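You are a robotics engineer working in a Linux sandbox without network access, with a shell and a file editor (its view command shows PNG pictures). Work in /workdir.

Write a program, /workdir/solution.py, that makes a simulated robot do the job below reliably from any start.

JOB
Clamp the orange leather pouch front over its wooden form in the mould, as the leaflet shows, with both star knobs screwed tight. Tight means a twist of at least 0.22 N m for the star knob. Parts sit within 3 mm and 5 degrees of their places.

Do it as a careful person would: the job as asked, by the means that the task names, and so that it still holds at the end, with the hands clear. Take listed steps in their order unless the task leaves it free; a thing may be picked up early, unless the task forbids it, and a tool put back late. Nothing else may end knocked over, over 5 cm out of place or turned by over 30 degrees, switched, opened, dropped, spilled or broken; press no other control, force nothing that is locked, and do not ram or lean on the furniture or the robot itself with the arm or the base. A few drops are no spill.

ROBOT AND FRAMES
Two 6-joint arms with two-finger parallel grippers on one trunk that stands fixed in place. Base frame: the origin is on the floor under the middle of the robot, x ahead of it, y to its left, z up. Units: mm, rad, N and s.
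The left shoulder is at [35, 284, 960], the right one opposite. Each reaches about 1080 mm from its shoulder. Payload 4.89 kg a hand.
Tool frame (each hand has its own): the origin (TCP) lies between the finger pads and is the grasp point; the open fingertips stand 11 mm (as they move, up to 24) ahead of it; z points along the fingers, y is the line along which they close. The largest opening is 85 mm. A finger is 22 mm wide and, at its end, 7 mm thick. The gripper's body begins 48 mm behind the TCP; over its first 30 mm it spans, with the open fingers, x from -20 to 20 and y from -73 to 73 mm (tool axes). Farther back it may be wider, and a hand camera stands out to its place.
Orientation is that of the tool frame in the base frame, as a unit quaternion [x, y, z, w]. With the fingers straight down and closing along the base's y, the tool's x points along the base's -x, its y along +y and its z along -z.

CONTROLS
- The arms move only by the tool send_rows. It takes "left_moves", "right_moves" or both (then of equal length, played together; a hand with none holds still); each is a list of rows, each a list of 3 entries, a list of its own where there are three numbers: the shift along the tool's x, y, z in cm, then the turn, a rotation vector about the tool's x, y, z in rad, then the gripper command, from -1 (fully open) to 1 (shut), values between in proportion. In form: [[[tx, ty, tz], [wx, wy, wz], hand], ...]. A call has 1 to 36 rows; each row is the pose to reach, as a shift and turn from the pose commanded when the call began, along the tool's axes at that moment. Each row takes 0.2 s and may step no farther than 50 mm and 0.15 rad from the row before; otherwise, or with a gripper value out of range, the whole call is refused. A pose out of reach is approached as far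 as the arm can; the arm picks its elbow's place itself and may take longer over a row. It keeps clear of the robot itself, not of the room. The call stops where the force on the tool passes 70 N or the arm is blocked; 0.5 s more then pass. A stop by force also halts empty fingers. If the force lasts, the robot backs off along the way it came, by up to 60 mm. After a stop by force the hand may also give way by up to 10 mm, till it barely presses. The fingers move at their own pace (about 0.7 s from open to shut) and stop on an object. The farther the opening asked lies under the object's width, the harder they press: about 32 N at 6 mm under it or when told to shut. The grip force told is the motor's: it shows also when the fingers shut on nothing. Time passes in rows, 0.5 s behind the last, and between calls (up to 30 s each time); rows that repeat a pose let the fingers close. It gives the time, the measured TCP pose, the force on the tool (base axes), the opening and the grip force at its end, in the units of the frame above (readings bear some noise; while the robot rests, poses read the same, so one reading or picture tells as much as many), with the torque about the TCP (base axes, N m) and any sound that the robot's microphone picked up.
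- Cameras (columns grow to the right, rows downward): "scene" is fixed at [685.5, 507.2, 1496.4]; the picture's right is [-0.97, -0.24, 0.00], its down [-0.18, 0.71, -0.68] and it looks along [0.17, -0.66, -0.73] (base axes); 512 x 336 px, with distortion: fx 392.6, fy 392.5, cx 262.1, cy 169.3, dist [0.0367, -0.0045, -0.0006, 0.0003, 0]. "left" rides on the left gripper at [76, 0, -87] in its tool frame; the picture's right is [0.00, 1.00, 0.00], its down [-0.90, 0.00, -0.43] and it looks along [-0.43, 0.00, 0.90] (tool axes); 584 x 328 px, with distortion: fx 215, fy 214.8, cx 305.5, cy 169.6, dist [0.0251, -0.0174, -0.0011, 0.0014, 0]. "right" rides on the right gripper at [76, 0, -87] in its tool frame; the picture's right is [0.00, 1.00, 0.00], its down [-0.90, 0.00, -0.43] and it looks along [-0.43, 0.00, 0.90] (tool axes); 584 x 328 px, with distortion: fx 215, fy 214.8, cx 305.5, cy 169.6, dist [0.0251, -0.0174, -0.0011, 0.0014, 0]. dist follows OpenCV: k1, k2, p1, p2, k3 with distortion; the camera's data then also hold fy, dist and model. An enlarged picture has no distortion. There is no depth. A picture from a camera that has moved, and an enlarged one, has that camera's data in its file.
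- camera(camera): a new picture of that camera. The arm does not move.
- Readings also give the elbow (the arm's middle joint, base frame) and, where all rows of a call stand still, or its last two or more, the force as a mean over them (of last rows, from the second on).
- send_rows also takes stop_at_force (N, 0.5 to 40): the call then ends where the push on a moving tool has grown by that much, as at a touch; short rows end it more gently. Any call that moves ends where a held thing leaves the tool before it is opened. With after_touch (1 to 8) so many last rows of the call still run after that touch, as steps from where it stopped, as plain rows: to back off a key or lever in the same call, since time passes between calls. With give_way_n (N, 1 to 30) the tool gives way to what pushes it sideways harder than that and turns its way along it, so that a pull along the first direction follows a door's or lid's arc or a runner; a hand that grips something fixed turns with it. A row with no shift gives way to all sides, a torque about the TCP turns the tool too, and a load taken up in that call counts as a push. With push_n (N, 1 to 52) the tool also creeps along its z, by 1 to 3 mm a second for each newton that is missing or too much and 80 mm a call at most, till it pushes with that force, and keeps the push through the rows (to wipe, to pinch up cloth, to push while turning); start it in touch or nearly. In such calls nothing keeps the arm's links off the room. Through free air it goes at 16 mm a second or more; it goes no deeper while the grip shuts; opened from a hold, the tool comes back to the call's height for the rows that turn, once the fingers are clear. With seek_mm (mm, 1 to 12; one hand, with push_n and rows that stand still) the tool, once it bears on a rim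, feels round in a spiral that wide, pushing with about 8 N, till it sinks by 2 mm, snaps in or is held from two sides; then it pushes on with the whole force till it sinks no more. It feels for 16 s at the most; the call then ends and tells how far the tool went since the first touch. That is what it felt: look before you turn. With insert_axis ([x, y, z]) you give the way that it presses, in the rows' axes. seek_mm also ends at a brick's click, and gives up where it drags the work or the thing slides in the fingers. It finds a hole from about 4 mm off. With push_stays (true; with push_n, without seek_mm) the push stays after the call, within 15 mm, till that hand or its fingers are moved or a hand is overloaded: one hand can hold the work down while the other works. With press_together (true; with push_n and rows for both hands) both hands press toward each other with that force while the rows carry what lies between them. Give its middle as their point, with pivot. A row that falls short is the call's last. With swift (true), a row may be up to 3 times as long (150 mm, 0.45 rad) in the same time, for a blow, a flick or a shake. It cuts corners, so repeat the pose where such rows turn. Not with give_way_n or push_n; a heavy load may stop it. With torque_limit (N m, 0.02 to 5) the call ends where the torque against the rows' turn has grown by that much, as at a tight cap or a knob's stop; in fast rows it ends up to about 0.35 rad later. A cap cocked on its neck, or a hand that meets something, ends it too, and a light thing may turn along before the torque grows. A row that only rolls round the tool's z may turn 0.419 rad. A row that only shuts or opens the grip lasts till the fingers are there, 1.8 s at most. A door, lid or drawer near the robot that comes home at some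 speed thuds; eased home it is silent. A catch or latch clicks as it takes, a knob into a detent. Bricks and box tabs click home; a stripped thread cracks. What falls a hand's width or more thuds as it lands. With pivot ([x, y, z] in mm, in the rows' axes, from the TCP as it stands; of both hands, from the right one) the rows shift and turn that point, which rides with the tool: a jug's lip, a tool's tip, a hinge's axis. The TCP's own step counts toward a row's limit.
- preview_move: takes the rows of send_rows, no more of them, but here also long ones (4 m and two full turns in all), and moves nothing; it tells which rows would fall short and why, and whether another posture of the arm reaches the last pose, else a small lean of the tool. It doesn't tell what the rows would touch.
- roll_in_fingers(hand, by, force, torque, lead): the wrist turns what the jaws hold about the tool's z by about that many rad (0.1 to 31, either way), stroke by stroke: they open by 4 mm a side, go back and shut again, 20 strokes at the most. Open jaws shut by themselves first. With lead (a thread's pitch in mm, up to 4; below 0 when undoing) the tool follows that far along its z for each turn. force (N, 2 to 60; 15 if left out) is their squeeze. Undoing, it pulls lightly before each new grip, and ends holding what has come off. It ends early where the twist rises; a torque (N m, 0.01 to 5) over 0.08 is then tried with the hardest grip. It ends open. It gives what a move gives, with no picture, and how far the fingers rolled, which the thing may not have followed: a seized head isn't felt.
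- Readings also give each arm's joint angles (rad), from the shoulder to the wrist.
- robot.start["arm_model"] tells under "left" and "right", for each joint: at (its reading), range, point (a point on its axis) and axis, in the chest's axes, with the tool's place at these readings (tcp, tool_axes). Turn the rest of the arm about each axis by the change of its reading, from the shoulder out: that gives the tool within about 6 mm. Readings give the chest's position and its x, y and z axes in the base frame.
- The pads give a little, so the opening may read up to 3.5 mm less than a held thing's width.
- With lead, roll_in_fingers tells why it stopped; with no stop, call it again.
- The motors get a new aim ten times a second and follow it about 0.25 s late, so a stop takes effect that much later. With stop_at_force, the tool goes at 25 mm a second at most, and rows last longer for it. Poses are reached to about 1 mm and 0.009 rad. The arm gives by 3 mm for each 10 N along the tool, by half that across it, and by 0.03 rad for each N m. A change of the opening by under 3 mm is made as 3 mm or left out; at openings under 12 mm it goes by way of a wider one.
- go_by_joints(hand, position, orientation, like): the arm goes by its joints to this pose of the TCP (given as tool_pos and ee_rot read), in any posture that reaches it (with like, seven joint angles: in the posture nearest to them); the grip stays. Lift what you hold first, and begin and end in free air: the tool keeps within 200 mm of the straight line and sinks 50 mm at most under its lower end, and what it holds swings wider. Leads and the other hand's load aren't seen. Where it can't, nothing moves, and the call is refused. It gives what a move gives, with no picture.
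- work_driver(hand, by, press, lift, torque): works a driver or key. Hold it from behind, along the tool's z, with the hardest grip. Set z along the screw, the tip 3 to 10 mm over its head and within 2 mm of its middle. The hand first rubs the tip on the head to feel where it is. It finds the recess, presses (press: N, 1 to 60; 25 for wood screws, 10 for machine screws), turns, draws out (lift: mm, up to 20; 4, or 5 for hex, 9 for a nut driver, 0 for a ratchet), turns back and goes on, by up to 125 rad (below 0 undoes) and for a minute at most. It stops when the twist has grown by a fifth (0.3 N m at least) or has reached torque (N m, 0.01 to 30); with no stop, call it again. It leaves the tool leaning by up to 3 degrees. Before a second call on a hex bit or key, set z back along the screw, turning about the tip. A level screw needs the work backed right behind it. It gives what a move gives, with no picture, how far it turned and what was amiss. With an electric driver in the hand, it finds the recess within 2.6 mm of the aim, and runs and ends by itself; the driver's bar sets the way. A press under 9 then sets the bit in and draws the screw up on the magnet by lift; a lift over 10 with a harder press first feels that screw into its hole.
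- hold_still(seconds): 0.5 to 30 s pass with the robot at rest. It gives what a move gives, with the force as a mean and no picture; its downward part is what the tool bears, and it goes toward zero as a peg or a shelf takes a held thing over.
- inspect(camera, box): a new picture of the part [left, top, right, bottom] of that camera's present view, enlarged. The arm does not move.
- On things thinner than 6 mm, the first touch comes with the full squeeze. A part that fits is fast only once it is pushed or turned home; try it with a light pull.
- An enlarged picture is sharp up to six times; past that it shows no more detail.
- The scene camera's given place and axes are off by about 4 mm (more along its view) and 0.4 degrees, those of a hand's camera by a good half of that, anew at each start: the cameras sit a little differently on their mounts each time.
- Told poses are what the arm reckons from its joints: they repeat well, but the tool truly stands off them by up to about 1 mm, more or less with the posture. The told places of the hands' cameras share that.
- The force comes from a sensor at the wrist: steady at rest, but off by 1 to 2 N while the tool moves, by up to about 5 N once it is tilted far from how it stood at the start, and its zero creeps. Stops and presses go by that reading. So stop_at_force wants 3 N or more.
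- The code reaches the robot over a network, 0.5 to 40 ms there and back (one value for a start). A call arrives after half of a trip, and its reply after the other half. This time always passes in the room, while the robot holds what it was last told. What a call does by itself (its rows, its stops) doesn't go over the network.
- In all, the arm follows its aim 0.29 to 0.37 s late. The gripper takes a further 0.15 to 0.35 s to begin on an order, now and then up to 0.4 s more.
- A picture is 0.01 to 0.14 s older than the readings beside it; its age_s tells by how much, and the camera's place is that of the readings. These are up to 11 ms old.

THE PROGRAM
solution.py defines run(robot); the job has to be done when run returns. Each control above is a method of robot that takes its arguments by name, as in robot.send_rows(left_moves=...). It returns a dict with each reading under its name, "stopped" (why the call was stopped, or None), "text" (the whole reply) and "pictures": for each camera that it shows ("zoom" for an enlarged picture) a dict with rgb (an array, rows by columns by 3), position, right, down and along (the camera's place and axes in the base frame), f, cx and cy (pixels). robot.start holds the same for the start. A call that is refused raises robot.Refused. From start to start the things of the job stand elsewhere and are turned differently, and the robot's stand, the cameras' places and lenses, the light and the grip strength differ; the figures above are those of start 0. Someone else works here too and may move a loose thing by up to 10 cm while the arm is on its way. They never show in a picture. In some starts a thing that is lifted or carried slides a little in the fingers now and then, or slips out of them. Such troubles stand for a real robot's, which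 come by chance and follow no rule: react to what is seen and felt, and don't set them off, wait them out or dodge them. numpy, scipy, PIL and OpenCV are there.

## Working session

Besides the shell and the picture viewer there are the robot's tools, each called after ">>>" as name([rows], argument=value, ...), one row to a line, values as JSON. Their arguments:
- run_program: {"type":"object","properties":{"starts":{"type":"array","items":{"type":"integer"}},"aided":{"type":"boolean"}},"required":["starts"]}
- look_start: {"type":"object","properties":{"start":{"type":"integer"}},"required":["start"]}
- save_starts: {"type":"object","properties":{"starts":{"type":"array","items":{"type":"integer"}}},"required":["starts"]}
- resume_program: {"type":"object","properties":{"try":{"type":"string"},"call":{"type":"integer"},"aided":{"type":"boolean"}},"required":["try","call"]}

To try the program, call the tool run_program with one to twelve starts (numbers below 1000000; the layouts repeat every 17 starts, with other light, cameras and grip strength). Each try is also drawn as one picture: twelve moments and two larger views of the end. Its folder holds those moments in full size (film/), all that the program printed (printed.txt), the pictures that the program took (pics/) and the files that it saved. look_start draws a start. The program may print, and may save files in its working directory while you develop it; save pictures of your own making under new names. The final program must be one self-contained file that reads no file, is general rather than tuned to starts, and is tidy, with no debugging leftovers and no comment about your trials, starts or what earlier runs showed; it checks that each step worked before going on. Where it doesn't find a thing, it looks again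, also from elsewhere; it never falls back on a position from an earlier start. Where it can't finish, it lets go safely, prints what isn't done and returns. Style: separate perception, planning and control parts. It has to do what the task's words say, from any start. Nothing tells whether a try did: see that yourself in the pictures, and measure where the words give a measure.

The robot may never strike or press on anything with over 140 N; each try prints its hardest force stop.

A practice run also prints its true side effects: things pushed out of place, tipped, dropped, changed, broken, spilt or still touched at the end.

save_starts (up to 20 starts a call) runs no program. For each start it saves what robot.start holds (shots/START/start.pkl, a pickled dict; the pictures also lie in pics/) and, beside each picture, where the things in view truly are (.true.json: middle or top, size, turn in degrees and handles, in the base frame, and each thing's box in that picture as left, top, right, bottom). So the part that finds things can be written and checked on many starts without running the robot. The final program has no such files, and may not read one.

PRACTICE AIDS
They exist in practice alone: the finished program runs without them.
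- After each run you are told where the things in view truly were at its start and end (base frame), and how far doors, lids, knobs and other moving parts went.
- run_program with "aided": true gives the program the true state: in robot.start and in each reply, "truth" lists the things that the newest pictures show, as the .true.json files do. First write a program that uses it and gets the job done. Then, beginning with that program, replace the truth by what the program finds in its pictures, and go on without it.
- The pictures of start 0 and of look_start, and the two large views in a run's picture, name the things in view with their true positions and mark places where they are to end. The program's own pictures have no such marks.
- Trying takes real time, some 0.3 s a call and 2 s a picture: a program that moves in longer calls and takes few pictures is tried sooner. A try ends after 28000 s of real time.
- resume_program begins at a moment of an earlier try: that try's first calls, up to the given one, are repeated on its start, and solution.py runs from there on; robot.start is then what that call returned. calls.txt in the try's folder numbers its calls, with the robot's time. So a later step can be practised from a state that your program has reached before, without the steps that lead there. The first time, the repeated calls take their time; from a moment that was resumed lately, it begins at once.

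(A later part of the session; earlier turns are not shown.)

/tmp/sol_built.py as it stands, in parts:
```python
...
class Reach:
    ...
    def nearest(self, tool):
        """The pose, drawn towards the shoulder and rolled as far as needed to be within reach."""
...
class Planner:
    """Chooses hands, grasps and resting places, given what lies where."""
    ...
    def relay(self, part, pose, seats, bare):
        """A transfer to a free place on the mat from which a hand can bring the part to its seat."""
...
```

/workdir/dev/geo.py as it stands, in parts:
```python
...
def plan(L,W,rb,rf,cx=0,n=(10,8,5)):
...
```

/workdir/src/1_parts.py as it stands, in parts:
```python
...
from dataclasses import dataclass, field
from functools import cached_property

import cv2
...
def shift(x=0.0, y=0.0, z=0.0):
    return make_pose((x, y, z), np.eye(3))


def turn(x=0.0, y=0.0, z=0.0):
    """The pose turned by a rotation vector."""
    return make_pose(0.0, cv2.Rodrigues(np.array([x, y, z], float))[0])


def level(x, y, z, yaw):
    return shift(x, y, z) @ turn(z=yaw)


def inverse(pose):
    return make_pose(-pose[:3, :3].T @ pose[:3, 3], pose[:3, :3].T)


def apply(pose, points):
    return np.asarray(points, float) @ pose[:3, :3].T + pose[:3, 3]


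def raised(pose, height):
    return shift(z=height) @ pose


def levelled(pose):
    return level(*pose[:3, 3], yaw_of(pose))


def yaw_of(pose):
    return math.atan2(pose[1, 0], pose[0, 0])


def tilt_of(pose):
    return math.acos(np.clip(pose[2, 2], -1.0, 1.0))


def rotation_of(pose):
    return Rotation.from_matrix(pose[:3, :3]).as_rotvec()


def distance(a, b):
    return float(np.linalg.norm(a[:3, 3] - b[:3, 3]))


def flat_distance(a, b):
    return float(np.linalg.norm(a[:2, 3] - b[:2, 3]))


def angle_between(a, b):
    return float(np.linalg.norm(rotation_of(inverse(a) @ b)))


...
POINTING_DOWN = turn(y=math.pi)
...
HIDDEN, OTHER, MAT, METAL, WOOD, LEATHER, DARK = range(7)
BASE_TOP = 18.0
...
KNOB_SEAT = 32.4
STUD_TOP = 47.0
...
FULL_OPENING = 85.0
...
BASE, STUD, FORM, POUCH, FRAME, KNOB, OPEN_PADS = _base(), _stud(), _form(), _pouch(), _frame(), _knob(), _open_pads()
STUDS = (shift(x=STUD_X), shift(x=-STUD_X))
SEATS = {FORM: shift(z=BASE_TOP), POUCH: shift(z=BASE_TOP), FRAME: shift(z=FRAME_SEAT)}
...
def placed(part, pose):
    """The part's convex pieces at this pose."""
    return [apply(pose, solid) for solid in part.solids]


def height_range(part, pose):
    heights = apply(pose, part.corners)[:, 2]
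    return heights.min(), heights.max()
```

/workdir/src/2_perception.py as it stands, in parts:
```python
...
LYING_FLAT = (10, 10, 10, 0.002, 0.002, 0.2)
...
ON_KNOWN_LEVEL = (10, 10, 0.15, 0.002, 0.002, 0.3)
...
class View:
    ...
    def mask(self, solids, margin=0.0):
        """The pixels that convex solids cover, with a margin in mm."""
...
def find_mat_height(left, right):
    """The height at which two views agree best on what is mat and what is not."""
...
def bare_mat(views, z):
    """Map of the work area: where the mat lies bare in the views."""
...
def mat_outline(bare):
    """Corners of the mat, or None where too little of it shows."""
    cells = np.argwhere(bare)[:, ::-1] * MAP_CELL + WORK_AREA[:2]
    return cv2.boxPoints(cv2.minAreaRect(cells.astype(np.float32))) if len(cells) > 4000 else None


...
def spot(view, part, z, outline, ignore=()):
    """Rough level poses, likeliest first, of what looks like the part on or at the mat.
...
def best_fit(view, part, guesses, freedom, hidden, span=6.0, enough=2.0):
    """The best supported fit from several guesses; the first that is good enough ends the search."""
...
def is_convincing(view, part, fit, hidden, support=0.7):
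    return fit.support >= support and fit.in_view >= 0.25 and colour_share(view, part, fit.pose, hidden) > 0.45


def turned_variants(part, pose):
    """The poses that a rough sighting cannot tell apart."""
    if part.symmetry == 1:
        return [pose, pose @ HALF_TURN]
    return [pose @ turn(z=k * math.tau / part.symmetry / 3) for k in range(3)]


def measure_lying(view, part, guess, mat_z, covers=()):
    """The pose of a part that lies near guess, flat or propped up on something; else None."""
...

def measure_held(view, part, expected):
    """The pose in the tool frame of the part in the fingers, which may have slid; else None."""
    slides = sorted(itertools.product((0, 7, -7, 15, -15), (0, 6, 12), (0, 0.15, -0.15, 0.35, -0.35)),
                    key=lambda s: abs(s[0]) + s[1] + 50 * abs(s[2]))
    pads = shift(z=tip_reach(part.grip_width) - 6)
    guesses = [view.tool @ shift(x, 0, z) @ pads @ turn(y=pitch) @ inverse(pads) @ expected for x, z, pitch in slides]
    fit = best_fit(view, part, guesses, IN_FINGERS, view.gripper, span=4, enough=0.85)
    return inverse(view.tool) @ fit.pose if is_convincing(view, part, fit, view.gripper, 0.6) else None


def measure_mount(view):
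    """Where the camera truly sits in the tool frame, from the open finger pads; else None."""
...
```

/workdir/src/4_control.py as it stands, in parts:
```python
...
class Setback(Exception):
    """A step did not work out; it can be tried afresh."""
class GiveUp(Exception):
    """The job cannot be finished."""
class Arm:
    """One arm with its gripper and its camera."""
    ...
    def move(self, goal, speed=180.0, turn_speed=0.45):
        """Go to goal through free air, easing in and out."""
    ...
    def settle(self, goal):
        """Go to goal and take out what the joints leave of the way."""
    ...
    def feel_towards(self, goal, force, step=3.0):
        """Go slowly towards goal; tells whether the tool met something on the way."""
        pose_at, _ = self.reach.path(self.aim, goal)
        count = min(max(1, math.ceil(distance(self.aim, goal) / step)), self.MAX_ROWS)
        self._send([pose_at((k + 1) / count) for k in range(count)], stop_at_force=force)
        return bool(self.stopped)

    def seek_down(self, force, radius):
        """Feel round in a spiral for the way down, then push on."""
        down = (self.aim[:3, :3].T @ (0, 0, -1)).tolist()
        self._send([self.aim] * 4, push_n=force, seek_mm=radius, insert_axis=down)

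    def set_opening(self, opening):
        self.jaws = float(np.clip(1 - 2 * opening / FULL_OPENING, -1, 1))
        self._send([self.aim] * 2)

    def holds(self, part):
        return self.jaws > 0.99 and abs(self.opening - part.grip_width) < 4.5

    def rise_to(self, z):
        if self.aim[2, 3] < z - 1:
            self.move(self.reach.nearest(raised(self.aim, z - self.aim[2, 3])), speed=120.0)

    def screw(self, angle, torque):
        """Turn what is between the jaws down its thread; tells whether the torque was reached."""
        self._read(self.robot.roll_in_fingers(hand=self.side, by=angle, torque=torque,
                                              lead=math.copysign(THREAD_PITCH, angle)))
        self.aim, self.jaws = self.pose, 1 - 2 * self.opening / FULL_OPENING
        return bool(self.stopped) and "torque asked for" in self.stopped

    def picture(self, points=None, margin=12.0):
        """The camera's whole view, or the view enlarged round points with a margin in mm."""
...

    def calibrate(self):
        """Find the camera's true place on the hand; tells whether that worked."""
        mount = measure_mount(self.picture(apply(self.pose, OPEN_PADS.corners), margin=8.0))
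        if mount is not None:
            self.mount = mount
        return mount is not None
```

```bash
cd /workdir; cat > src/5_job.py <<'E'


# ======================================================================================
# The job
# ======================================================================================

TRAVEL_HEIGHT = 115.0  # of the TCP over the mat while the hand is empty
HOVER_HEIGHT = 54.0    # of a part's underside over the mat before it goes into the mould
TIGHTENING_TORQUE = 0.32
MAX_SETBACKS = 30
PART_COUNTS = {FRAME: 1, POUCH: 1, FORM: 1, KNOB: 2}
OTHER_SIDE = {"left": "right", "right": "left"}

# Places of the left hand: x, y, z, heading and lean.
VANTAGES = ((630, 200, 1130, 0.0, -0.2), (760, 300, 1060, 0.0, 0.1), (700, 170, 1080, -1.2, 0.0),
            (520, 260, 1100, 0.0, 0.1))
PARKING = (470, 430, 1020, 0.0, 0.0)


def station(side, x, y, z, heading, lean):
    """A tool pose that is given for the left hand, mirrored for the right one."""
    sign = 1 if side == "left" else -1
    return level(x, sign * y, z, sign * heading) @ POINTING_DOWN @ turn(y=lean)


@dataclass(eq=False)
class Thing:
    part: Part
    pose: np.ndarray


class Job:
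    """Keeps track of what lies where, and takes the leaflet's steps in their order."""

    def __init__(self, robot):
        self.robot = robot
        self.arms = {side: Arm(robot, side) for side in OTHER_SIDE}
        self.mat_z = self.mat = self.bare = self.base = None
        self.loose = []      # things that lie about
        self.mounted = []    # parts that sit in the mould, from the bottom up
        self.knobs = {}      # for each stud with a knob on it, whether that knob is tight
        self.carried = None  # the arm, the thing as it lay, and its pose in the tool frame

    # ---- what is known ----

    def knob_seat(self, stud):
        return self.base @ STUDS[stud] @ shift(z=KNOB_SEAT)

    def mould_things(self, base):
        """What stands on the base, as (part, pose) pairs."""
        things = [(STUD, base @ stud) for stud in STUDS] + [(part, base @ SEATS[part]) for part in self.mounted]
        return things + [(KNOB, base @ STUDS[stud] @ shift(z=KNOB_SEAT)) for stud in self.knobs]

    def loose_things(self, without=None):
        return [(thing.part, thing.pose) for thing in self.loose if thing is not without]

    def planner(self, without=None):
        obstacles = [(BASE, self.base), *self.mould_things(self.base), *self.loose_things(without)]
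        return Planner({side: arm.reach for side, arm in self.arms.items()}, obstacles, self.mat_z)

    def missing(self, part):
        in_mould = len(self.knobs) if part is KNOB else self.mounted.count(part)
        return PART_COUNTS[part] - in_mould - sum(thing.part is part for thing in self.loose)

    def is_known(self, part, pose):
        known = self.loose_things() + self.mould_things(self.base)
        return any(other is part and flat_distance(pose, there) < 25 for other, there in known)

    # ---- getting about ----

    def travel(self, arm, goal):
        if self.mat_z is not None:
            arm.rise_to(self.mat_z + TRAVEL_HEIGHT)
        arm.move(arm.reach.nearest(goal), speed=220.0, turn_speed=0.65)

    def go_over(self, arm, tool, height=TRAVEL_HEIGHT):
        self.travel(arm, raised(tool, max(self.mat_z + height - tool[2, 3], 50.0)))

    def park(self, arm):
        goal = station(arm.side, *PARKING)
        if distance(arm.aim, goal) > 10:
            self.travel(arm, goal)

    def take_arm(self, side):
        self.park(self.arms[OTHER_SIDE[side]])
        return self.arms[side]

    # ---- looking ----

    def survey(self, needed):
        """Look over the mat from one vantage after another till the mould and the needed parts are found."""
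        self.loose, mould_found = [], False
        for vantage in VANTAGES:
            for arm in sorted(self.arms.values(), key=lambda arm: abs(arm.aim[1, 3])):
                self.travel(arm, station(arm.side, *vantage))
                arm.set_opening(FULL_OPENING)
                arm.calibrate()
            views = {arm: arm.picture() for arm in self.arms.values()}
            if self.base is None:
                self.mat_z = find_mat_height(*views.values())
                self.mat = mat_outline(bare_mat(views.values(), self.mat_z))
                if self.mat is None:
                    continue
            mould_found = mould_found or any(self.find_mould(arm, view) for arm, view in views.items())
            if mould_found:
                self.bare = bare_mat(views.values(), self.mat_z)
                self.find_parts(views, PART_COUNTS)
                if not any(self.missing(part) for part in needed):
                    return
        lost = [part for part in needed if self.missing(part)] if mould_found else [BASE]
        raise Setback(f"the {lost[0].name} is not to be seen")

    def find_parts(self, views, parts):
        """Search the views for those of the parts whose places aren't known."""
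        for part in parts:
            sightings = [(100 * rank + flat_distance(guess, arm.pose), arm, guess) for arm, view in views.items()
                         for rank, guess in enumerate(spot(view, part, self.mat_z, self.mat)[:5])]
            for _, arm, guess in sorted(sightings, key=lambda sighting: sighting[0]):
                if self.missing(part) and not self.is_known(part, guess):
                    pose = measure_lying(arm.picture_of(part, guess), part, guess, self.mat_z)
                    if pose is not None and not self.is_known(part, pose):
                        self.loose.append(Thing(part, pose))

    def find_mould(self, arm, view):
        """Search the view for the mould; tells whether it was found."""
        part, seat = (FRAME, SEATS[FRAME]) if FRAME in self.mounted else (BASE, shift())
        ignore = (WOOD, LEATHER) if part is BASE else (DARK,)
        for guess in spot(view, part, self.mat_z + seat[2, 3], self.mat, ignore)[:3]:
            guesses = turned_variants(BASE, guess @ inverse(seat))
            if self.mounted:
                guesses = [min(guesses, key=lambda pose: angle_between(pose, self.base))]
            if self.locate_mould(arm.picture_of(BASE, guesses[0]), guesses, span=9):
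                return True
        return False

    def locate_mould(self, view, guesses, span=6.0, covers=()):
        """Measure the mould near one of the guesses; tells whether that worked."""
        part, seat = (FRAME, SEATS[FRAME]) if FRAME in self.mounted else (BASE, shift())
        for reach in (span, 2.5):
            things = [*self.mould_things(guesses[0]), *self.loose_things(), *covers]
            hidden = view.gripper | view.mask(upper_solids(things, guesses[0] @ seat, part), margin=reach / 2 + 0.5)
            fit = best_fit(view, part, [guess @ seat for guess in guesses], LYING_FLAT, hidden, reach)
            guesses = [levelled(fit.pose @ inverse(seat))]
        if not is_convincing(view, part, fit, hidden):
            return False
        self.base = guesses[0]
        self.mat_z = self.base[2, 3]
        return True

    def look_at_mould(self, arm, tool):
        """Measure the mould afresh from over this tool pose."""
        self.go_over(arm, tool, TRAVEL_HEIGHT + 20)
        view = arm.picture_of(BASE, self.base)
        if not self.locate_mould(view, [self.base]):
            if not self.find_mould(arm, arm.picture()):
                self.survey(needed=())
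            raise Setback("the mould has been moved")
        return view

    def look_at_thing(self, arm, thing):
        """Measure a loose thing afresh, and search round about if it has gone from its place."""
        pose = measure_lying(arm.picture_of(thing.part, thing.pose), thing.part, thing.pose, self.mat_z)
        if pose is None:
            self.loose.remove(thing)
            self.find_parts({arm: arm.picture()}, [thing.part])
            raise Setback(f"the {thing.part.name} is no longer where it was")
        thing.pose = nearest_alike(thing.part, pose, thing.pose)

    # ---- carrying ----

    def choose(self, part, seats):
        """A loose part of this kind and the transfer that brings it to a seat, or nearer to one."""
        if not any(thing.part is part for thing in self.loose):
            self.survey(needed=[part])
        things = [thing for thing in self.loose if thing.part is part]
        plans = [(thing, self.planner(thing).transfer(part, thing.pose, seats, into_mould=True)) for thing in things]
        if not any(transfer for _, transfer in plans):
            plans = [(thing, self.planner(thing).relay(part, thing.pose, seats, self.bare)) for thing in things]
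        plans = [plan for plan in plans if plan[1]]
        if not plans:
            raise GiveUp(f"the {part.name} is out of reach")
        return min(plans, key=lambda plan: plan[1].cost)

    def pick_up(self, arm, thing, grasp):
        part, planned = thing.part, thing.pose
        opening = part.grip_width + JAW_MARGIN
        self.go_over(arm, planned @ grasp)
        self.look_at_thing(arm, thing)
        if distance(thing.pose, planned) > 12 or angle_between(thing.pose, planned) > 0.15:
            raise Setback(f"the {part.name} lies otherwise than it did")
        arm.set_opening(opening)
        arm.settle(raised(thing.pose @ grasp, 32))
        if arm.feel_towards(thing.pose @ grasp, force=8):
            raise Setback(f"the fingers met something on the way down to the {part.name}")
        held = self.see_in_hand(arm, part, inverse(arm.pose) @ thing.pose)
        if distance(held, inverse(grasp)) > 4:
            raise Setback(f"the {part.name} is not between the fingers")
        arm.set_opening(0)
        if not arm.holds(part):
            raise Setback(f"the fingers did not get hold of the {part.name}")
        carry_z = self.planner(thing).carry_z
        self.loose.remove(thing)
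        self.carried = arm, thing, inverse(grasp)
        arm.rise_to(arm.aim[2, 3] + carry_z - height_range(part, thing.pose)[0])
        self.check_carried()

    def see_in_hand(self, arm, part, expected):
        held = measure_held(arm.picture_of(part, arm.pose @ expected), part, expected)
        if held is None:
            raise Setback(f"the {part.name} is not to be seen in the fingers")
        return held

    def check_carried(self):
        """Make sure of the carried part; gives its pose in the tool frame."""
        arm, thing, held = self.carried
        if not arm.holds(thing.part):
            raise Setback(f"the {thing.part.name} slipped out of the fingers")
        self.carried = arm, thing, self.see_in_hand(arm, thing.part, held)
        return self.carried[2]

    def carry_over(self, goal):
        """Carry the part in the hand till it hangs over goal, clear of all that lies about."""
        arm, _, held = self.carried
        height = max(self.planner().carry_z - goal[2, 3], 10.0)
        arm.rise_to(arm.aim[2, 3] + goal[2, 3] + height - height_range(self.carried[1].part, arm.aim @ held)[0])
        arm.move(arm.reach.nearest(raised(goal, height) @ inverse(held)))

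    def let_go(self, opening):
        arm = self.carried[0]
        self.carried = None
        arm.set_opening(opening)

    def put_down(self, place):
        arm, thing, _ = self.carried
        self.carry_over(place)
        held = self.check_carried()
        arm.move(raised(place, 20) @ inverse(held))
        arm.feel_towards(raised(place, -3) @ inverse(held), force=5)
        self.let_go(thing.part.grip_width + JAW_MARGIN)
        self.loose.append(Thing(thing.part, place))
        arm.rise_to(self.mat_z + TRAVEL_HEIGHT)

    def fetch(self, part, seats_of):
        """Bring a part over its seat; seats_of gives the seats. Gives the arm and the seat in the base's frame."""
        while True:
            thing, transfer = self.choose(part, seats_of())
            arm = self.take_arm(transfer.side)
            if transfer.into_mould:
                break
            self.pick_up(arm, thing, transfer.grasp)
            self.put_down(transfer.goal)
        seat = inverse(self.base) @ transfer.goal
        view = self.look_at_mould(arm, transfer.goal @ transfer.grasp)
        if part is KNOB:
            seat = self.aim_at_stud(arm, seat)
        self.pick_up(arm, thing, transfer.grasp)
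        self.carry_over(self.base @ seat)
        return arm, seat

    def aim_at_stud(self, arm, seat):
        """The knob's seat, set right by where its stud stands; the frame has some play on it."""
        guess = self.base @ shift(*seat[:2, 3])
        stud = measure_stud(arm.picture_of(STUD, guess, margin=8.0), guess)
        return seat if stud is None else shift(*(inverse(guess) @ stud)[:2, 3]) @ seat

    # ---- assembling ----

    def lower_into_mould(self, seat, home, deep_enough):
        """Lower the carried part onto its seat till its underside is at height home or it bears on something.

        It has found its way in once it is below deep_enough; both heights count from the mat.
        """
        arm, thing, _ = self.carried

        def tool_at(height):
            return raised(self.base @ seat, height - seat[2, 3]) @ inverse(held)

        def height():
            return (arm.pose @ held)[2, 3] - self.mat_z

        for _ in range(2):
            held = self.check_carried()
            arm.settle(tool_at(HOVER_HEIGHT))
            held = self.check_carried()
            arm.settle(tool_at(HOVER_HEIGHT - 1))
            arm.feel_towards(tool_at(home), force=6)
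            if height() > deep_enough:
                arm.seek_down(force=10, radius=4)
            if height() <= deep_enough:
                return held
            arm.rise_to(tool_at(HOVER_HEIGHT + 4)[2, 3])
        raise Setback(f"the {thing.part.name} did not go in")

    def mount(self, part):
        arm, seat = self.fetch(part, lambda: [self.base @ SEATS[part]])
        if part is FRAME:
            # The inner finger has no room beside the pouch, so the frame slides down its studs by itself.
            self.lower_into_mould(seat, home=STUD_TOP - 5, deep_enough=STUD_TOP - 2.5)
            self.let_go(part.grip_width + 6)
        else:
            self.lower_into_mould(seat, home=BASE_TOP - 3, deep_enough=BASE_TOP + 2.5)
            self.let_go(part.grip_width + JAW_MARGIN)
        self.confirm_seat(arm, part)

    def confirm_seat(self, arm, part):
        """Look whether the part sits as it should, and press it home if it stands proud."""
        seat = self.base @ SEATS[part]
        self.go_over(arm, arm.aim, TRAVEL_HEIGHT + 20)
        arm.set_opening(FULL_OPENING)
        pose = measure_lying(arm.picture_of(part, seat), part, seat, self.mat_z)
        if pose is None:
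            raise Setback(f"the {part.name} is not to be seen in the mould")
        off = inverse(seat) @ pose
        if flat_distance(pose, seat) < 4 and abs(off[2, 3]) < 2.5 and angle_between(pose, seat) < 0.04:
            self.mounted.append(part)
            return
        self.loose.append(Thing(part, pose))
        raise Setback(f"the {part.name} does not sit right")

    def set_knob(self, stud):
        arm, seat = self.fetch(KNOB, lambda: [self.knob_seat(stud) @ turn(z=k * math.pi / 6) for k in range(12)])
        self.lower_into_mould(seat, home=KNOB_SEAT, deep_enough=STUD_TOP - 3)
        self.carried = None
        self.knobs[stud] = False
        self.screw_down(arm, stud)

    def screw_down(self, arm, stud):
        for _ in range(5):
            if arm.screw(31.0, TIGHTENING_TORQUE):
                break
        else:
            raise Setback("the star knob does not get tight")
        self.go_over(arm, arm.aim)
        self.knobs[stud] = True

    def next_step(self):
        for part in (FORM, POUCH, FRAME):
            if part not in self.mounted:
                return partial(self.mount, part)
        for stud in range(len(STUDS)):
            if not self.knobs.get(stud):
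                return partial(self.set_knob, stud)
        return None

    def clear_hands(self):
        """Leave both hands open, empty and clear of the work."""
        if self.carried:
            arm, thing, _ = self.carried
            if arm.holds(thing.part):
                self.put_down(thing.pose)
            self.carried = None
        for arm in self.arms.values():
            if arm.jaws > 0.99:
                arm.set_opening(arm.opening + 10)
            if self.mat_z is not None:
                arm.rise_to(self.mat_z + TRAVEL_HEIGHT)

    def carry_out(self):
        for _ in range(MAX_SETBACKS):
            try:
                self.clear_hands()
                if self.base is None:
                    self.survey(needed=PART_COUNTS)
                while step := self.next_step():
                    step()
                return
            except (Setback, self.robot.Refused) as setback:
                print(f"Trying again: {setback}.")
        raise GiveUp("too much went wrong")


def run(robot):
    job = Job(robot)
    try:
        job.carry_out()
        print("Done: the pouch front is clamped over its form and both star knobs are tight.")
    except GiveUp as reason:
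        print(f"Not finished: {reason}.")
    for arm in job.arms.values():
        job.park(arm)
E
python3 - <<'E'
import re
p='/workdir/src/1_parts.py'; s=open(p).read()
s=s.replace("from functools import cached_property\n","from functools import cached_property, partial\n")
s+='''

def upper_solids(things, pose, part):
    """The pieces of things, (part, pose) pairs, as far as they stand above the top of the part at pose."""
    top = height_range(part, pose)[1]
    solids = [solid for other, there in things if other is not part for solid in placed(other, there)]
    return [np.c_[solid[:, :2], np.maximum(solid[:, 2], top)] for solid in solids if solid[:, 2].max() > top + 1]


def nearest_alike(part, pose, reference):
    """Of the poses in which the part looks as it does at pose, the one nearest to the reference."""
    alike = [pose @ turn(z=k * math.tau / part.symmetry) for k in range(part.symmetry)]
    return min(alike, key=lambda other: angle_between(other, reference))
'''
open(p,'w').write(s)
p='/workdir/src/2_perception.py'; s=open(p).read()
s=s.replace('''def measure_held(view''','''def measure_stud(view, guess):
    """The pose of the stud that stands within a few mm of guess; else None."""
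    guesses = [guess @ shift(x, y) for x, y in itertools.product((0, 1, -1), repeat=2)]
    fit = best_fit(view, STUD, guesses, ON_KNOWN_LEVEL, view.gripper, span=1.0)
    return fit.pose if fit.support > 0.6 and flat_distance(fit.pose, guess) < 2 else None


def measure_held(view''')
open(p,'w').write(s)
p='/workdir/src/4_control.py'; s=open(p).read()
s=s.replace('''    def calibrate(self):
        """Find the camera's true place on the hand; tells whether that worked."""
        mount = measure_mount(self.picture(apply(self.pose, OPEN_PADS.corners), margin=8.0))
        if mount is not None:
            self.mount = mount
        return mount is not None
''','''    def picture_of(self, part, pose, margin=18.0):
        return self.picture(apply(pose, part.corners), margin)

    def calibrate(self):
        """Find the camera's true place on the hand, unless that is known. The jaws must be fully open."""
        if self.mount is self.told_mount:
            mount = measure_mount(self.picture_of(OPEN_PADS, self.pose, margin=8.0))
            self.mount = self.mount if mount is None else mount
''')
open(p,'w').write(s)
E
cat > dev/harness.py <<'E'


# ------------------------------ development harness (not part of the final program) ------------------------------
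import pickle as _pk, time as _tm, traceback as _tb
_LOG = []
_STATE = {'clock': 0.0, 'n': 0}
def _ps(p):
    if p is None: return 'None'
    return '(%.1f %.1f %.1f yaw %.1f tilt %.1f)' % (*p[:3, 3], np.degrees(yaw_of(p)), np.degrees(tilt_of(p)))
def _say(*a):
    print('[%3d %6.1f]' % (_STATE['n'], _STATE['clock']), *a)
def _pack(r):
    r = dict(r)
    if r.get('pictures'):
        r['pictures'] = {k: dict(v, rgb=cv2.imencode('.png', np.ascontiguousarray(v['rgb']))[1]) for k, v in r['pictures'].items()}
    return r
class _Rec:
    def __init__(s, robot):
        s._r = robot; s.start = robot.start; s.Refused = robot.Refused
        _LOG.append(('start', {}, _pack(robot.start)))
    def __getattr__(s, name):
        f = getattr(s._r, name)
        def g(**kw):
            try:
                r = f(**kw)
            except s.Refused as e:
                _LOG.append((name, kw, str(e))); _say('REFUSED', name, e); raise
            _LOG.append((name, kw, _pack(r)))
            _STATE['n'] += 1; _STATE['clock'] = r.get('clock', _STATE['clock'])
            extra = [l for l in r['text'].split('\n') if l.strip() and not l.startswith(('left_', 'right_', 'chest', 'clock')) and 'joints allow' not in l]
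            if name not in ('inspect', 'camera') and (r['stopped'] or extra):
                side = kw.get('hand') or ('left' if 'left_moves' in kw else 'right')
                _say('   ~', name, side, r[side + '_tool_pos'], 'F', r[side + '_ft_force'], 'T', r[side + '_wrist_torque'], 'gap', r[side + '_finger_gap'], [e[:150] for e in extra] or r['stopped'])
            return r
        return g
def _wrap(owner, name, show):
    f = owner[name] if isinstance(owner, dict) else getattr(owner, name)
    def g(*a, **k):
        r = f(*a, **k)
        t = show(r, *a, **k)
        if t: _say(t)
        return r
    if isinstance(owner, dict): owner[name] = g
    else: setattr(owner, name, g)
_VIEWS = []
def _keep(tag, view, things):
    _VIEWS.append((tag, _STATE['n'], view.camera, view.tool, [(p.name, q) for p, q in things]))
def _ml(r, view, part, guess, *a, **k):
    _keep('lying', view, [(part, guess), (part, r)])
    return '  lying %s guess %s -> %s' % (part.name, _ps(guess), _ps(r))
def _mh(r, view, part, expected, *a, **k):
    _keep('held', view, [(part, view.tool @ expected), (part, None if r is None else view.tool @ r)])
    if r is None: return '  held %s None' % part.name
    d = inverse(expected) @ r
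    return '  held %s tool-in-part %s change %s rot %s' % (part.name, inverse(r)[:3, 3].round(1), d[:3, 3].round(1), np.degrees(rotation_of(d)).round(1))
def _lm(r, job, view, guesses, *a, **k):
    _keep('mould', view, [(BASE, guesses[0]), (BASE, job.base if r else None)])
    return '  mould %s %s' % (r, _ps(job.base))
def _ms(r, view, guess, *a, **k):
    _keep('stud', view, [(STUD, guess), (STUD, r)])
    return '  stud %s -> %s' % (_ps(guess), _ps(r))
_G = globals()
_wrap(_G, 'measure_lying', _ml); _wrap(_G, 'measure_held', _mh); _wrap(_G, 'measure_stud', _ms)
_wrap(_G, 'measure_mount', lambda r, v: '  mount %s' % (None if r is None else r[:3, 3].round(1)))
_wrap(_G, 'find_mat_height', lambda r, *a: '  mat height %.1f' % r)
_wrap(Job, 'locate_mould', _lm)
_wrap(Job, 'choose', lambda r, job, part, *a, **k: 'PLAN %s %s into_mould=%s cost %.2f grasp %s lean %.2f goal %s' % (part.name, r[1].side, r[1].into_mould, r[1].cost, r[1].grasp[:3, 3].round(0), math.pi - tilt_of(r[1].grasp), _ps(r[1].goal)))
def _ft(r, arm, goal, *a, **k):
    job = _STATE['job']
    if job.carried:
        p = arm.pose @ job.carried[2]
        return '  felt %s: part in base frame %s F %s' % (r, _ps(inverse(job.base) @ p), arm.force)
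_wrap(Arm, 'feel_towards', _ft)
_wrap(Arm, 'seek_down', lambda r, arm, *a, **k: _ft('seek', arm, None))
_wrap(Job, '__init__', lambda r, job, *a: _STATE.update(job=job))
_run = run
def run(robot):
    t = _tm.process_time()
    try:
        _run(_Rec(robot))
    except Exception:
        _tb.print_exc(file=__import__('sys').stdout)
    _say('END cpu %.1f' % (_tm.process_time() - t))
    _pk.dump({'log': _LOG, 'views': _VIEWS}, open('rec.pkl', 'wb'))
E
cat > build.sh <<'E'
#!/bin/bash
# usage: build.sh            -> final program
#        build.sh dev [x.py] -> with the development harness (and an optional experiment)
cd /workdir
cat src/[1-5]_*.py > solution.py
if [ "$1" = dev ]; then cat dev/harness.py $2 >> solution.py; fi
python3 -m py_compile solution.py && echo built $(wc -l < solution.py) lines
E
chmod +x build.sh; ./build.sh dev; python3 -m pyflakes solution.py 2>&1 | head
```

```text
built 1388 lines
python3.13: No module named pyflakes
```

>>> run_program(starts=[6])

```text
start 6: the program ran to its end; ended at 1560 s after 924 calls; force stops 0; side effects: none; picture: runs/010_start6/film.png
truly, at the start (base frame, mm): mould base middle [625.0, -6.0, 775.0], turned 103.0 degrees; pouch form middle [641.0, 192.0, 764.0], turned -90.0 degrees; moulded pouch front middle [746.0, 192.0, 766.0], turned -90.0 degrees; clamp frame middle [646.0, -278.0, 768.0], turned -90.0 degrees; star knob middle [751.0, -238.0, 764.0], turned -90.0 degrees; star knob middle [751.0, -318.0, 764.0], turned -90.0 degrees; pouch mould leaflet middle [973.0, 47.0, 873.0], turned -85.0 degrees; pouch mould board middle [681.0, -28.0, 751.0], turned -90.0 degrees
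truly, at the end (base frame, mm): mould base middle [623.0, -6.0, 775.0], turned 103.0 degrees; pouch form middle [623.0, -7.0, 782.0], turned 103.0 degrees; moulded pouch front middle [624.0, -7.0, 785.0], turned 104.0 degrees; clamp frame middle [623.0, -7.0, 783.0], turned 104.0 degrees; star knob middle [602.0, 79.0, 796.0], turned -42.0 degrees; star knob middle [588.0, 134.0, 764.0], turned -150.0 degrees
ess (582.5 107.5 771.7 yaw 0.0 tilt 0.0) -> None
Trying again: the star knob is not to be seen.
[735 1283.0]   mould True (618.9 -1.9 771.7 yaw 104.1 tilt 0.0)
[742 1291.5]   lying star knob guess (592.5 145.0 771.7 yaw 0.0 tilt 0.0) -> None
[749 1303.2]   lying star knob guess (792.5 -405.0 771.7 yaw 0.0 tilt 0.0) -> None
Trying again: the star knob is not to be seen.
[762 1322.1]   mould True (618.7 -1.8 771.4 yaw 104.1 tilt 0.0)
[769 1330.7]   lying star knob guess (592.5 145.0 771.4 yaw 0.0 tilt 0.0) -> None
[776 1342.6]   lying star knob guess (792.5 -407.5 771.4 yaw 0.0 tilt 0.0) -> None
Trying again: the star knob is not to be seen.
[789 1361.3]   mould True (618.9 -2.2 771.5 yaw 104.1 tilt 0.0)
[796 1369.9]   lying star knob guess (590.0 145.0 771.5 yaw 0.0 tilt 0.0) -> None
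[803 1381.8]   lying star knob guess (792.5 -405.0 771.5 yaw 0.0 tilt 0.0) -> None
[810 1393.5]   lying star knob guess (582.5 107.5 771.5 yaw 0.0 tilt 0.0) -> None
Trying again: the star knob is not to be seen.
[817 1402.4]   mould True (618.8 -1.9 771.5 yaw 104.1 tilt 0.0)
[824 1411.1]   lying star knob guess (592.5 145.0 771.5 yaw 0.0 tilt 0.0) -> None
[831 1422.3]   lying star knob guess (795.0 -410.0 771.5 yaw 0.0 tilt 0.0) -> None
[838 1433.6]   lying star knob guess (582.5 107.5 771.5 yaw 0.0 tilt 0.0) -> None
Trying again: the star knob is not to be seen.
[845 1442.1]   mould True (618.8 -1.8 771.6 yaw 104.1 tilt 0.0)
[852 1450.7]   lying star knob guess (592.5 145.0 771.6 yaw 0.0 tilt 0.0) -> None
[859 1462.2]   lying star knob guess (792.5 -405.0 771.6 yaw 0.0 tilt 0.0) -> None
[866 1473.5]   lying star knob guess (582.5 107.5 771.6 yaw 0.0 tilt 0.0) -> None
Trying again: the star knob is not to be seen.
[873 1482.4]   mould True (618.9 -2.0 771.9 yaw 104.1 tilt 0.0)
[880 1490.6]   lying star knob guess (592.5 145.0 771.9 yaw 0.0 tilt 0.0) -> None
[887 1502.0]   lying star knob guess (795.0 -402.5 771.9 yaw 0.0 tilt 0.0) -> None
[894 1513.0]   lying star knob guess (580.0 107.5 771.9 yaw 0.0 tilt 0.0) -> None
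Trying again: the star knob is not to be seen.
[901 1521.5]   mould True (618.8 -2.0 771.5 yaw 104.1 tilt 0.0)
[908 1529.9]   lying star knob guess (590.0 145.0 771.5 yaw 0.0 tilt 0.0) -> None
[915 1540.9]   lying star knob guess (797.5 -407.5 771.5 yaw 0.0 tilt 0.0) -> None
[922 1552.4]   lying star knob guess (582.5 107.5 771.5 yaw 0.0 tilt 0.0) -> None
Trying again: the star knob is not to be seen.
Not finished: too much went wrong.
[924 1559.8] END cpu 196.8
```

```bash
cd /workdir; head -120 runs/010_start6/printed.txt | cut -c1-260
```

```text
[  3    2.8]   mount [ 71.7   1.2 -84.9]
[  6    6.0]   mount [ 76.2  -0.7 -89.3]
[  8    6.0]   mat height 761.2
[  9    6.0]   mould True (625.7 -7.7 751.4 yaw 103.0 tilt 0.0)
[ 10    6.0]   lying clamp frame guess (650.0 -280.0 751.4 yaw 90.0 tilt 0.0) -> (644.7 -278.7 762.9 yaw -90.1 tilt 0.0)
[ 11    6.0]   lying pouch front guess (740.0 195.0 751.4 yaw 85.0 tilt 0.0) -> (746.9 191.0 753.3 yaw -90.0 tilt 0.0)
[ 12    6.0]   lying form guess (642.5 195.0 751.4 yaw 90.0 tilt 0.0) -> (641.6 191.2 753.6 yaw -90.0 tilt 0.0)
[ 13    6.0]   lying star knob guess (752.5 -242.5 751.4 yaw 0.0 tilt 0.0) -> (750.2 -239.0 751.4 yaw 30.3 tilt 0.0)
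[ 14    6.0]   lying star knob guess (747.5 -322.5 751.4 yaw 0.0 tilt 0.0) -> (750.1 -319.1 751.4 yaw -30.1 tilt 0.0)
[ 14    6.0] PLAN form left into_mould=True cost 0.76 grasp [ 0. -0. 28.] lean 0.00 goal (625.7 -7.7 769.4 yaw 103.0 tilt 0.0)
[ 17   15.2]   mould True (626.2 -7.1 752.6 yaw 103.0 tilt 0.0)
[ 19   21.2]   lying form guess (641.6 191.2 753.6 yaw -90.0 tilt 0.0) -> (640.7 189.9 753.7 yaw -90.1 tilt 0.0)
[ 23   28.3]   held form tool-in-part [ 1.5 -0.7 28.4] change [-1.3  0.7 -0.5] rot [ 0.1 -0.3  0.2]
[ 26   32.5]   held form tool-in-part [ 1.5 -0.  28.7] change [-1.5 -0.  -1. ] rot [-0.1  0.   0.1]
[ 30   43.4]   held form tool-in-part [ 1.6 -0.  28.9] change [-0.2  0.  -0.2] rot [ 0.1  0.1 -0.1]
[ 34   48.0]   held form tool-in-part [ 1.7  0.  29. ] change [-0.   0.  -0.1] rot [0.1 0.  0. ]
[ 38   54.9]    ~ send_rows left [626.8, -5.4, 814.8] F [-0.1, 0.1, 0.6] T [-0.03, 0.01, 0.02] gap 44.5 ["stopped in row 10 (left hand): the force on the tool changed by as much as was asked; the commanded pose now lies on the row's line, as far along as t"]
[ 38   54.9]   felt True: part in base frame (-0.1 -1.1 33.2 yaw 0.1 tilt 0.3) F [-0.1  0.1  0.6]
[ 39   58.5]    ~ send_rows left [625.0, -5.5, 800.0] F [-1.3, 0.3, 2.0] T [0.06, -0.1, 0.02] gap 44.5 ['the left tool went since the first touch: [-1.4, -0.1, -15.0]', 'stopped in row 4 (left hand): it sank and bears again, or is held from two sides; the comm
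[ 39   58.5]   felt seek: part in base frame (0.2 0.9 18.4 yaw 0.1 tilt 0.2) F [-1.3  0.3  2. ]
[ 44   64.9]   lying form guess (626.2 -7.1 770.6 yaw 103.0 tilt 0.0) -> (624.6 -6.1 774.4 yaw 102.9 tilt 3.4)
Trying again: the form does not sit right.
[ 44   64.9] PLAN form left into_mould=True cost 0.07 grasp [ 0. -0. 28.] lean 0.00 goal (626.2 -7.1 770.6 yaw 103.0 tilt 0.0)
[ 46   66.7]   mould True (625.8 -7.4 752.5 yaw 103.0 tilt 0.0)
[ 48   68.2]   lying form guess (624.6 -6.1 774.4 yaw 102.9 tilt 3.4) -> (624.7 -6.3 773.4 yaw 103.0 tilt 3.2)
[ 54   77.7]   held form tool-in-part [-1.2 -0.9 28.8] change [ 1.1 -0.7 -0.8] rot [-3.1 -0.1 -0. ]
[ 57   81.5]   held form tool-in-part [-0.  -1.2 30.3] change [-0.5 -0.5 -2.7] rot [-3.2  1.   0. ]
[ 59   83.0]   held form tool-in-part [-0.  -1.2 30.3] change [ 0. -0.  0.] rot [-0.1  0.   0. ]
[ 62   86.0]   held form tool-in-part [-0.  -1.2 30.4] change [-0.  -0.  -0.1] rot [-0.  0.  0.]
[ 66   94.0]    ~ send_rows left [626.5, -6.8, 801.1] F [0.3, 0.5, 0.3] T [-0.05, 0.06, 0.02] gap 44.5 ["stopped in row 13 (left hand): the force on the tool changed by as much as was asked; the commanded pose now lies on the row's line, as far along as t"]
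[ 66   94.0]   felt True: part in base frame (0.4 0.3 18.3 yaw 0.0 tilt 0.1) F [0.3 0.5 0.3]
[ 71  100.5]   lying form guess (625.8 -7.4 770.5 yaw 103.0 tilt 0.0) -> (625.1 -5.7 774.5 yaw 102.9 tilt 2.6)
Trying again: the form does not sit right.
[ 71  100.5] PLAN form left into_mould=True cost 0.07 grasp [ 0. -0. 28.] lean 0.00 goal (625.8 -7.4 770.5 yaw 103.0 tilt 0.0)
[ 73  102.1]   mould True (625.9 -7.6 752.5 yaw 103.0 tilt 0.0)
[ 75  103.6]   lying form guess (625.1 -5.7 774.5 yaw 102.9 tilt 2.6) -> (624.9 -6.2 773.4 yaw 103.0 tilt 3.0)
[ 80  111.6]   held form tool-in-part [-0.7 -0.8 29.3] change [-0.  -0.5 -1.6] rot [-2.9  0.6  0.1]
[ 83  115.7]   held form tool-in-part [-0.2 -1.  30.2] change [-0.4 -0.5 -2.5] rot [-2.9  1.2  0.1]
[ 85  117.2]   held form tool-in-part [-0.2 -1.1 30.1] change [ 0.  -0.   0.1] rot [-0.1 -0.  -0. ]
[ 88  120.2]   held form tool-in-part [-0.2 -1.1 30.2] change [-0.  0. -0.] rot [ 0. -0.  0.]
[ 90  125.1]    ~ send_rows left [626.5, -7.3, 800.9] F [-0.8, 0.1, 0.3] T [0.05, -0.01, 0.05] gap 44.5 ["stopped in row 13 (left hand): the force on the tool changed by as much as was asked; the commanded pose now lies on the row's line, as far along as t"]
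[ 90  125.1]   felt True: part in base frame (0.3 0.4 18.3 yaw -0.1 tilt 0.1) F [-0.8  0.1  0.3]
[ 95  131.3]   lying form guess (625.9 -7.6 770.5 yaw 103.0 tilt 0.0) -> (625.0 -5.7 774.6 yaw 102.8 tilt 3.0)
Trying again: the form does not sit right.
[ 95  131.3] PLAN form left into_mould=True cost 0.07 grasp [ 0. -0. 28.] lean 0.00 goal (625.9 -7.6 770.5 yaw 103.0 tilt 0.0)
[ 97  133.0]   mould True (625.9 -7.6 752.5 yaw 103.0 tilt 0.0)
[ 99  134.5]   lying form guess (625.0 -5.7 774.6 yaw 102.8 tilt 3.0) -> (624.9 -6.3 773.8 yaw 102.9 tilt 3.2)
[105  143.9]   held form tool-in-part [ 0.2 -0.4 30.7] change [-0.9 -0.4 -2.6] rot [-2.3  1.6  0. ]
[108  147.8]   held form tool-in-part [ 0.4 -0.9 31.1] change [-1.3 -0.4 -3.4] rot [-2.4  1.6 -0. ]
[111  150.8]   held form tool-in-part [ 0.4 -0.9 31.1] change [-0. -0. -0.] rot [-0.  0.  0.]
[114  153.8]   held form tool-in-part [ 0.4 -0.9 31.1] change [-0. -0. -0.] rot [-0. -0.  0.]
[118  161.7]    ~ send_rows left [626.0, -6.6, 802.0] F [-1.0, 0.0, 0.4] T [-0.07, -0.03, 0.0] gap 43.9 ["stopped in row 13 (left hand): the force on the tool changed by as much as was asked; the commanded pose now lies on the row's line, as far along as t"]
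[118  161.7]   felt True: part in base frame (0.5 0.5 18.4 yaw 0.3 tilt 0.1) F [-1.   0.   0.4]
[123  168.4]   lying form guess (625.9 -7.6 770.5 yaw 103.0 tilt 0.0) -> (624.9 -6.2 774.6 yaw 102.9 tilt 2.8)
Trying again: the form does not sit right.
[123  168.4] PLAN form left into_mould=True cost 0.07 grasp [ 0. -0. 28.] lean 0.00 goal (625.9 -7.6 770.5 yaw 103.0 tilt 0.0)
[125  170.0]   mould True (626.0 -7.4 752.5 yaw 103.0 tilt 0.0)
[127  171.5]   lying form guess (624.9 -6.2 774.6 yaw 102.9 tilt 2.8) -> (624.9 -6.7 773.2 yaw 103.0 tilt 3.1)
[133  180.9]   held form tool-in-part [ 0.8 -0.9 30.2] change [-0.8 -0.9 -2.5] rot [-3.   1.1  0. ]
[136  184.8]   held form tool-in-part [ 0.8 -1.1 30.2] change [-1.3 -0.5 -2.5] rot [-2.9  0.9  0.2]
[138  186.3]   held form tool-in-part [ 0.8 -1.1 30.1] change [ 0.  -0.   0.1] rot [-0.1  0.   0. ]
[142  190.8]   held form tool-in-part [ 0.8 -1.1 30.2] change [-0.   0.  -0.1] rot [ 0.1 -0.  -0. ]
[146  198.7]    ~ send_rows left [626.2, -6.4, 801.1] F [-0.5, 0.0, 1.1] T [0.04, -0.05, 0.02] gap 44.5 ["stopped in row 13 (left hand): the force on the tool changed by as much as was asked; the commanded pose now lies on the row's line, as far along as t"]
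[146  198.7]   felt True: part in base frame (0.2 0.6 18.4 yaw -0.3 tilt 0.1) F [-0.5  0.   1.1]
[151  205.4]   lying form guess (626.0 -7.4 770.5 yaw 103.0 tilt 0.0) -> (624.8 -6.1 774.0 yaw 102.6 tilt 3.2)
Trying again: the form does not sit right.
[151  205.4] PLAN form left into_mould=True cost 0.07 grasp [ 0. -0. 28.] lean 0.00 goal (626.0 -7.4 770.5 yaw 103.0 tilt 0.0)
[153  207.0]   mould True (625.7 -7.4 752.2 yaw 103.0 tilt 0.0)
[155  208.5]   lying form guess (624.8 -6.1 774.0 yaw 102.6 tilt 3.2) -> (624.8 -6.6 773.3 yaw 102.7 tilt 3.3)
[161  217.7]   held form tool-in-part [-0.6 -0.9 30.1] change [-0.9 -0.6 -2.5] rot [-2.9  1.6 -0.1]
[164  221.8]   held form tool-in-part [-0.9 -1.1 30.2] change [ 0.  -0.5 -2.5] rot [-3.   1.6  0.1]
[166  223.3]   held form tool-in-part [-0.9 -1.1 30.1] change [0. 0. 0.] rot [ 0. -0. -0.]
[168  224.8]   held form tool-in-part [-0.8 -1.1 30.2] change [-0.1  0.  -0.1] rot [0. 0. 0.]
[172  232.7]    ~ send_rows left [627.0, -7.9, 801.3] F [-0.8, 0.2, 1.4] T [0.03, -0.08, 0.03] gap 44.5 ["stopped in row 13 (left hand): the force on the tool changed by as much as was asked; the commanded pose now lies on the row's line, as far along as t"]
[172  232.7]   felt True: part in base frame (-0.0 0.1 18.9 yaw -0.0 tilt 0.3) F [-0.8  0.2  1.4]
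[177  239.4]   lying form guess (625.7 -7.4 770.2 yaw 103.0 tilt 0.0) -> (625.2 -5.9 774.6 yaw 102.8 tilt 3.0)
Trying again: the form does not sit right.
[177  239.4] PLAN form left into_mould=True cost 0.07 grasp [ 0. -0. 28.] lean 0.00 goal (625.7 -7.4 770.2 yaw 103.0 tilt 0.0)
[179  241.0]   mould True (625.9 -7.5 752.4 yaw 103.0 tilt 0.0)
[181  242.5]   lying form guess (625.2 -5.9 774.6 yaw 102.8 tilt 3.0) -> (624.9 -6.2 773.4 yaw 102.9 tilt 3.4)
[187  251.9]   held form tool-in-part [ 0.6 -1.  30.3] change [-1.2 -0.7 -2.7] rot [-3.   1.6  0.1]
[190  256.0]   held form tool-in-part [ 0.4 -1.  30.2] change [-1.3 -0.4 -2.6] rot [-2.7  1.7  0.1]
[192  257.5]   held form tool-in-part [ 0.4 -1.  30.3] change [-0. -0. -0.] rot [-0.1  0.  -0. ]
[194  259.0]   held form tool-in-part [ 0.5 -1.  30.3] change [ 0.  0. -0.] rot [ 0. -0.  0.]
[197  265.4]    ~ send_rows left [626.2, -6.6, 801.0] F [-0.6, 1.1, 1.3] T [-0.13, -0.05, 0.03] gap 44.5 ["stopped in row 13 (left hand): the force on the tool changed by as much as was asked; the commanded pose now lies on the row's line, as far along as t"]
[197  265.4]   felt True: part in base frame (0.4 0.5 18.3 yaw -0.0 tilt 0.0) F [-0.6  1.1  1.3]
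[202  271.9]   lying form guess (625.9 -7.5 770.4 yaw 103.0 tilt 0.0) -> (625.1 -6.2 774.6 yaw 102.8 tilt 3.0)
Trying again: the form does not sit right.
[202  271.9] PLAN form left into_mould=True cost 0.07 grasp [ 0. -0. 28.] lean 0.00 goal (625.9 -7.5 770.4 yaw 103.0 tilt 0.0)
[204  273.5]   mould True (625.9 -7.4 752.4 yaw 103.0 tilt 0.0)
[206  275.0]   lying form guess (625.1 -6.2 774.6 yaw 102.8 tilt 3.0) -> (624.7 -6.5 773.6 yaw 102.9 tilt 3.3)
[212  284.2]   held form tool-in-part [ 0.3 -0.7 30.3] change [-1.  -0.8 -3. ] rot [-3.   1.4 -0.1]
[215  288.2]   held form tool-in-part [ 0.1 -1.1 30.2] change [-0.9 -0.5 -2.6] rot [-3.   1.5 -0.1]
[217  289.8]   held form tool-in-part [ 0.1 -1.1 30.2] change [-0. -0.  0.] rot [-0.1  0.   0. ]
[221  294.2]   held form tool-in-part [ 0.2 -1.1 30.2] change [-0. -0. -0.] rot [-0. -0.  0.]
[225  302.1]    ~ send_rows left [626.7, -6.8, 801.1] F [-0.2, -0.2, 0.7] T [-0.01, -0.01, 0.01] gap 44.5 ["stopped in row 13 (left hand): the force on the tool changed by as much as was asked; the commanded pose now lies on the row's line, as far along as t"]
[225  302.1]   felt True: part in base frame (0.3 0.2 18.4 yaw 0.2 tilt 0.2) F [-0.2 -0.2  0.7]
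[230  308.6]   lying form guess (625.9 -7.4 770.4 yaw 103.0 tilt 0.0) -> (624.9 -6.2 774.4 yaw 103.0 tilt 2.8)
Trying again: the form does not sit right.
[230  308.6] PLAN form left into_mould=True cost 0.07 grasp [ 0. -0. 28.] lean 0.00 goal (625.9 -7.4 770.4 yaw 103.0 tilt 0.0)
[232  310.4]   mould True (625.9 -7.4 752.6 yaw 103.0 tilt 0.0)
[234  311.9]   lying form guess (624.9 -6.2 774.4 yaw 103.0 tilt 2.8) -> (624.8 -6.4 773.2 yaw 103.1 tilt 3.1)
[238  318.2]   held form tool-in-part [-0.  -0.9 29.9] change [-1.  -0.7 -2.1] rot [-2.7  1.5 -0. ]
[241  322.1]   held form tool-in-part [ 0.  -1.  29.8] change [-1.  -0.4 -2.2] rot [-2.6  1.8  0.1]
[243  323.6]   held form tool-in-part [ 0.  -1.  29.8] change [ 0.  0. -0.] rot [-0. -0. -0.]
[247  328.1]   held form tool-in-part [ 0.  -1.  29.9] change [-0. -0. -0.] rot [-0.1 -0.  -0. ]
[251  335.3]    ~ send_rows left [626.8, -7.2, 811.5] F [0.3, 1.0, -1.1] T [-0.11, 0.05, 0.01] gap 44.5 ["stopped in row 11 (left hand): the force on the tool changed by as much as was asked; the commanded pose now lies on the row's line, as far along as t"]
[251  335.3]   felt True: part in base frame (0.2 0.2 29.1 yaw 0.1 tilt 0.5) F [ 0.3  1.  -1.1]
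[252  353.1]    ~ send_rows left [624.1, -7.3, 800.5] F [-1.4, 5.9, 7.4] T [-0.05, 0.0, 0.15] gap 44.5 ['the left tool went since the first touch: [-2.3, -0.4, -0.3]']
[252  353.1]   felt seek: part in base frame (0.6 2.5 18.1 yaw -1.2 tilt 0.3) F [-1.4  5.9  7.4]
[257  359.9]   lying form guess (625.9 -7.4 770.6 yaw 103.0 tilt 0.0) -> (623.9 -7.5 772.5 yaw 102.1 tilt 0.0)
[257  359.9] PLAN pouch front left into_mould=True cost 0.75 grasp [ 0. -0. 27.] lean 0.00 goal (625.9 -7.4 770.6 yaw 103.0 tilt 0.0)
[259  361.4]   mould True (624.0 -7.8 752.4 yaw 102.9 tilt 0.0)
[261  367.3]   lying pouch front guess (746.9 191.0 753.3 yaw -90.0 tilt 0.0) -> (745.6 190.4 753.6 yaw -90.2 tilt 0.0)
[267  377.0]   held pouch front tool-in-part [ 0.7 -0.4 27.5] change [-1.   0.4 -0.4] rot [ 0.6 -0.1  0.3]
[270  380.6]   held pouch front tool-in-part [ 0.5  0.3 27.9] change [-0.9 -0.3 -0.7] rot [-0.   0.8  0.5]
[274  391.4]   held pouch front tool-in-part [ 0.6 -0.  28. ] change [-0.1  0.3 -0.1] rot [-0.1  0.  -0.5]
[278  395.9]   held pouch front tool-in-part [ 0.4 -0.1 28.3] change [-0.   0.2 -0.4] rot [ 0.3  0.6 -0.5]
[282  403.9]    ~ send_rows left [624.1, -7.9, 799.5] F [-0.3, 0.0, -0.1] T [0.0, -0.04, 0.04] gap 52.5 ["stopped in row 13 (left hand): the force on the tool changed by as much as was asked; the commanded pose now lies on the row's line, as far along as t"]
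[282  403.9]   felt True: part in base frame (-0.7 0.1 18.8 yaw -0.1 tilt 0.5) F [-0.3  0.  -0.1]
```

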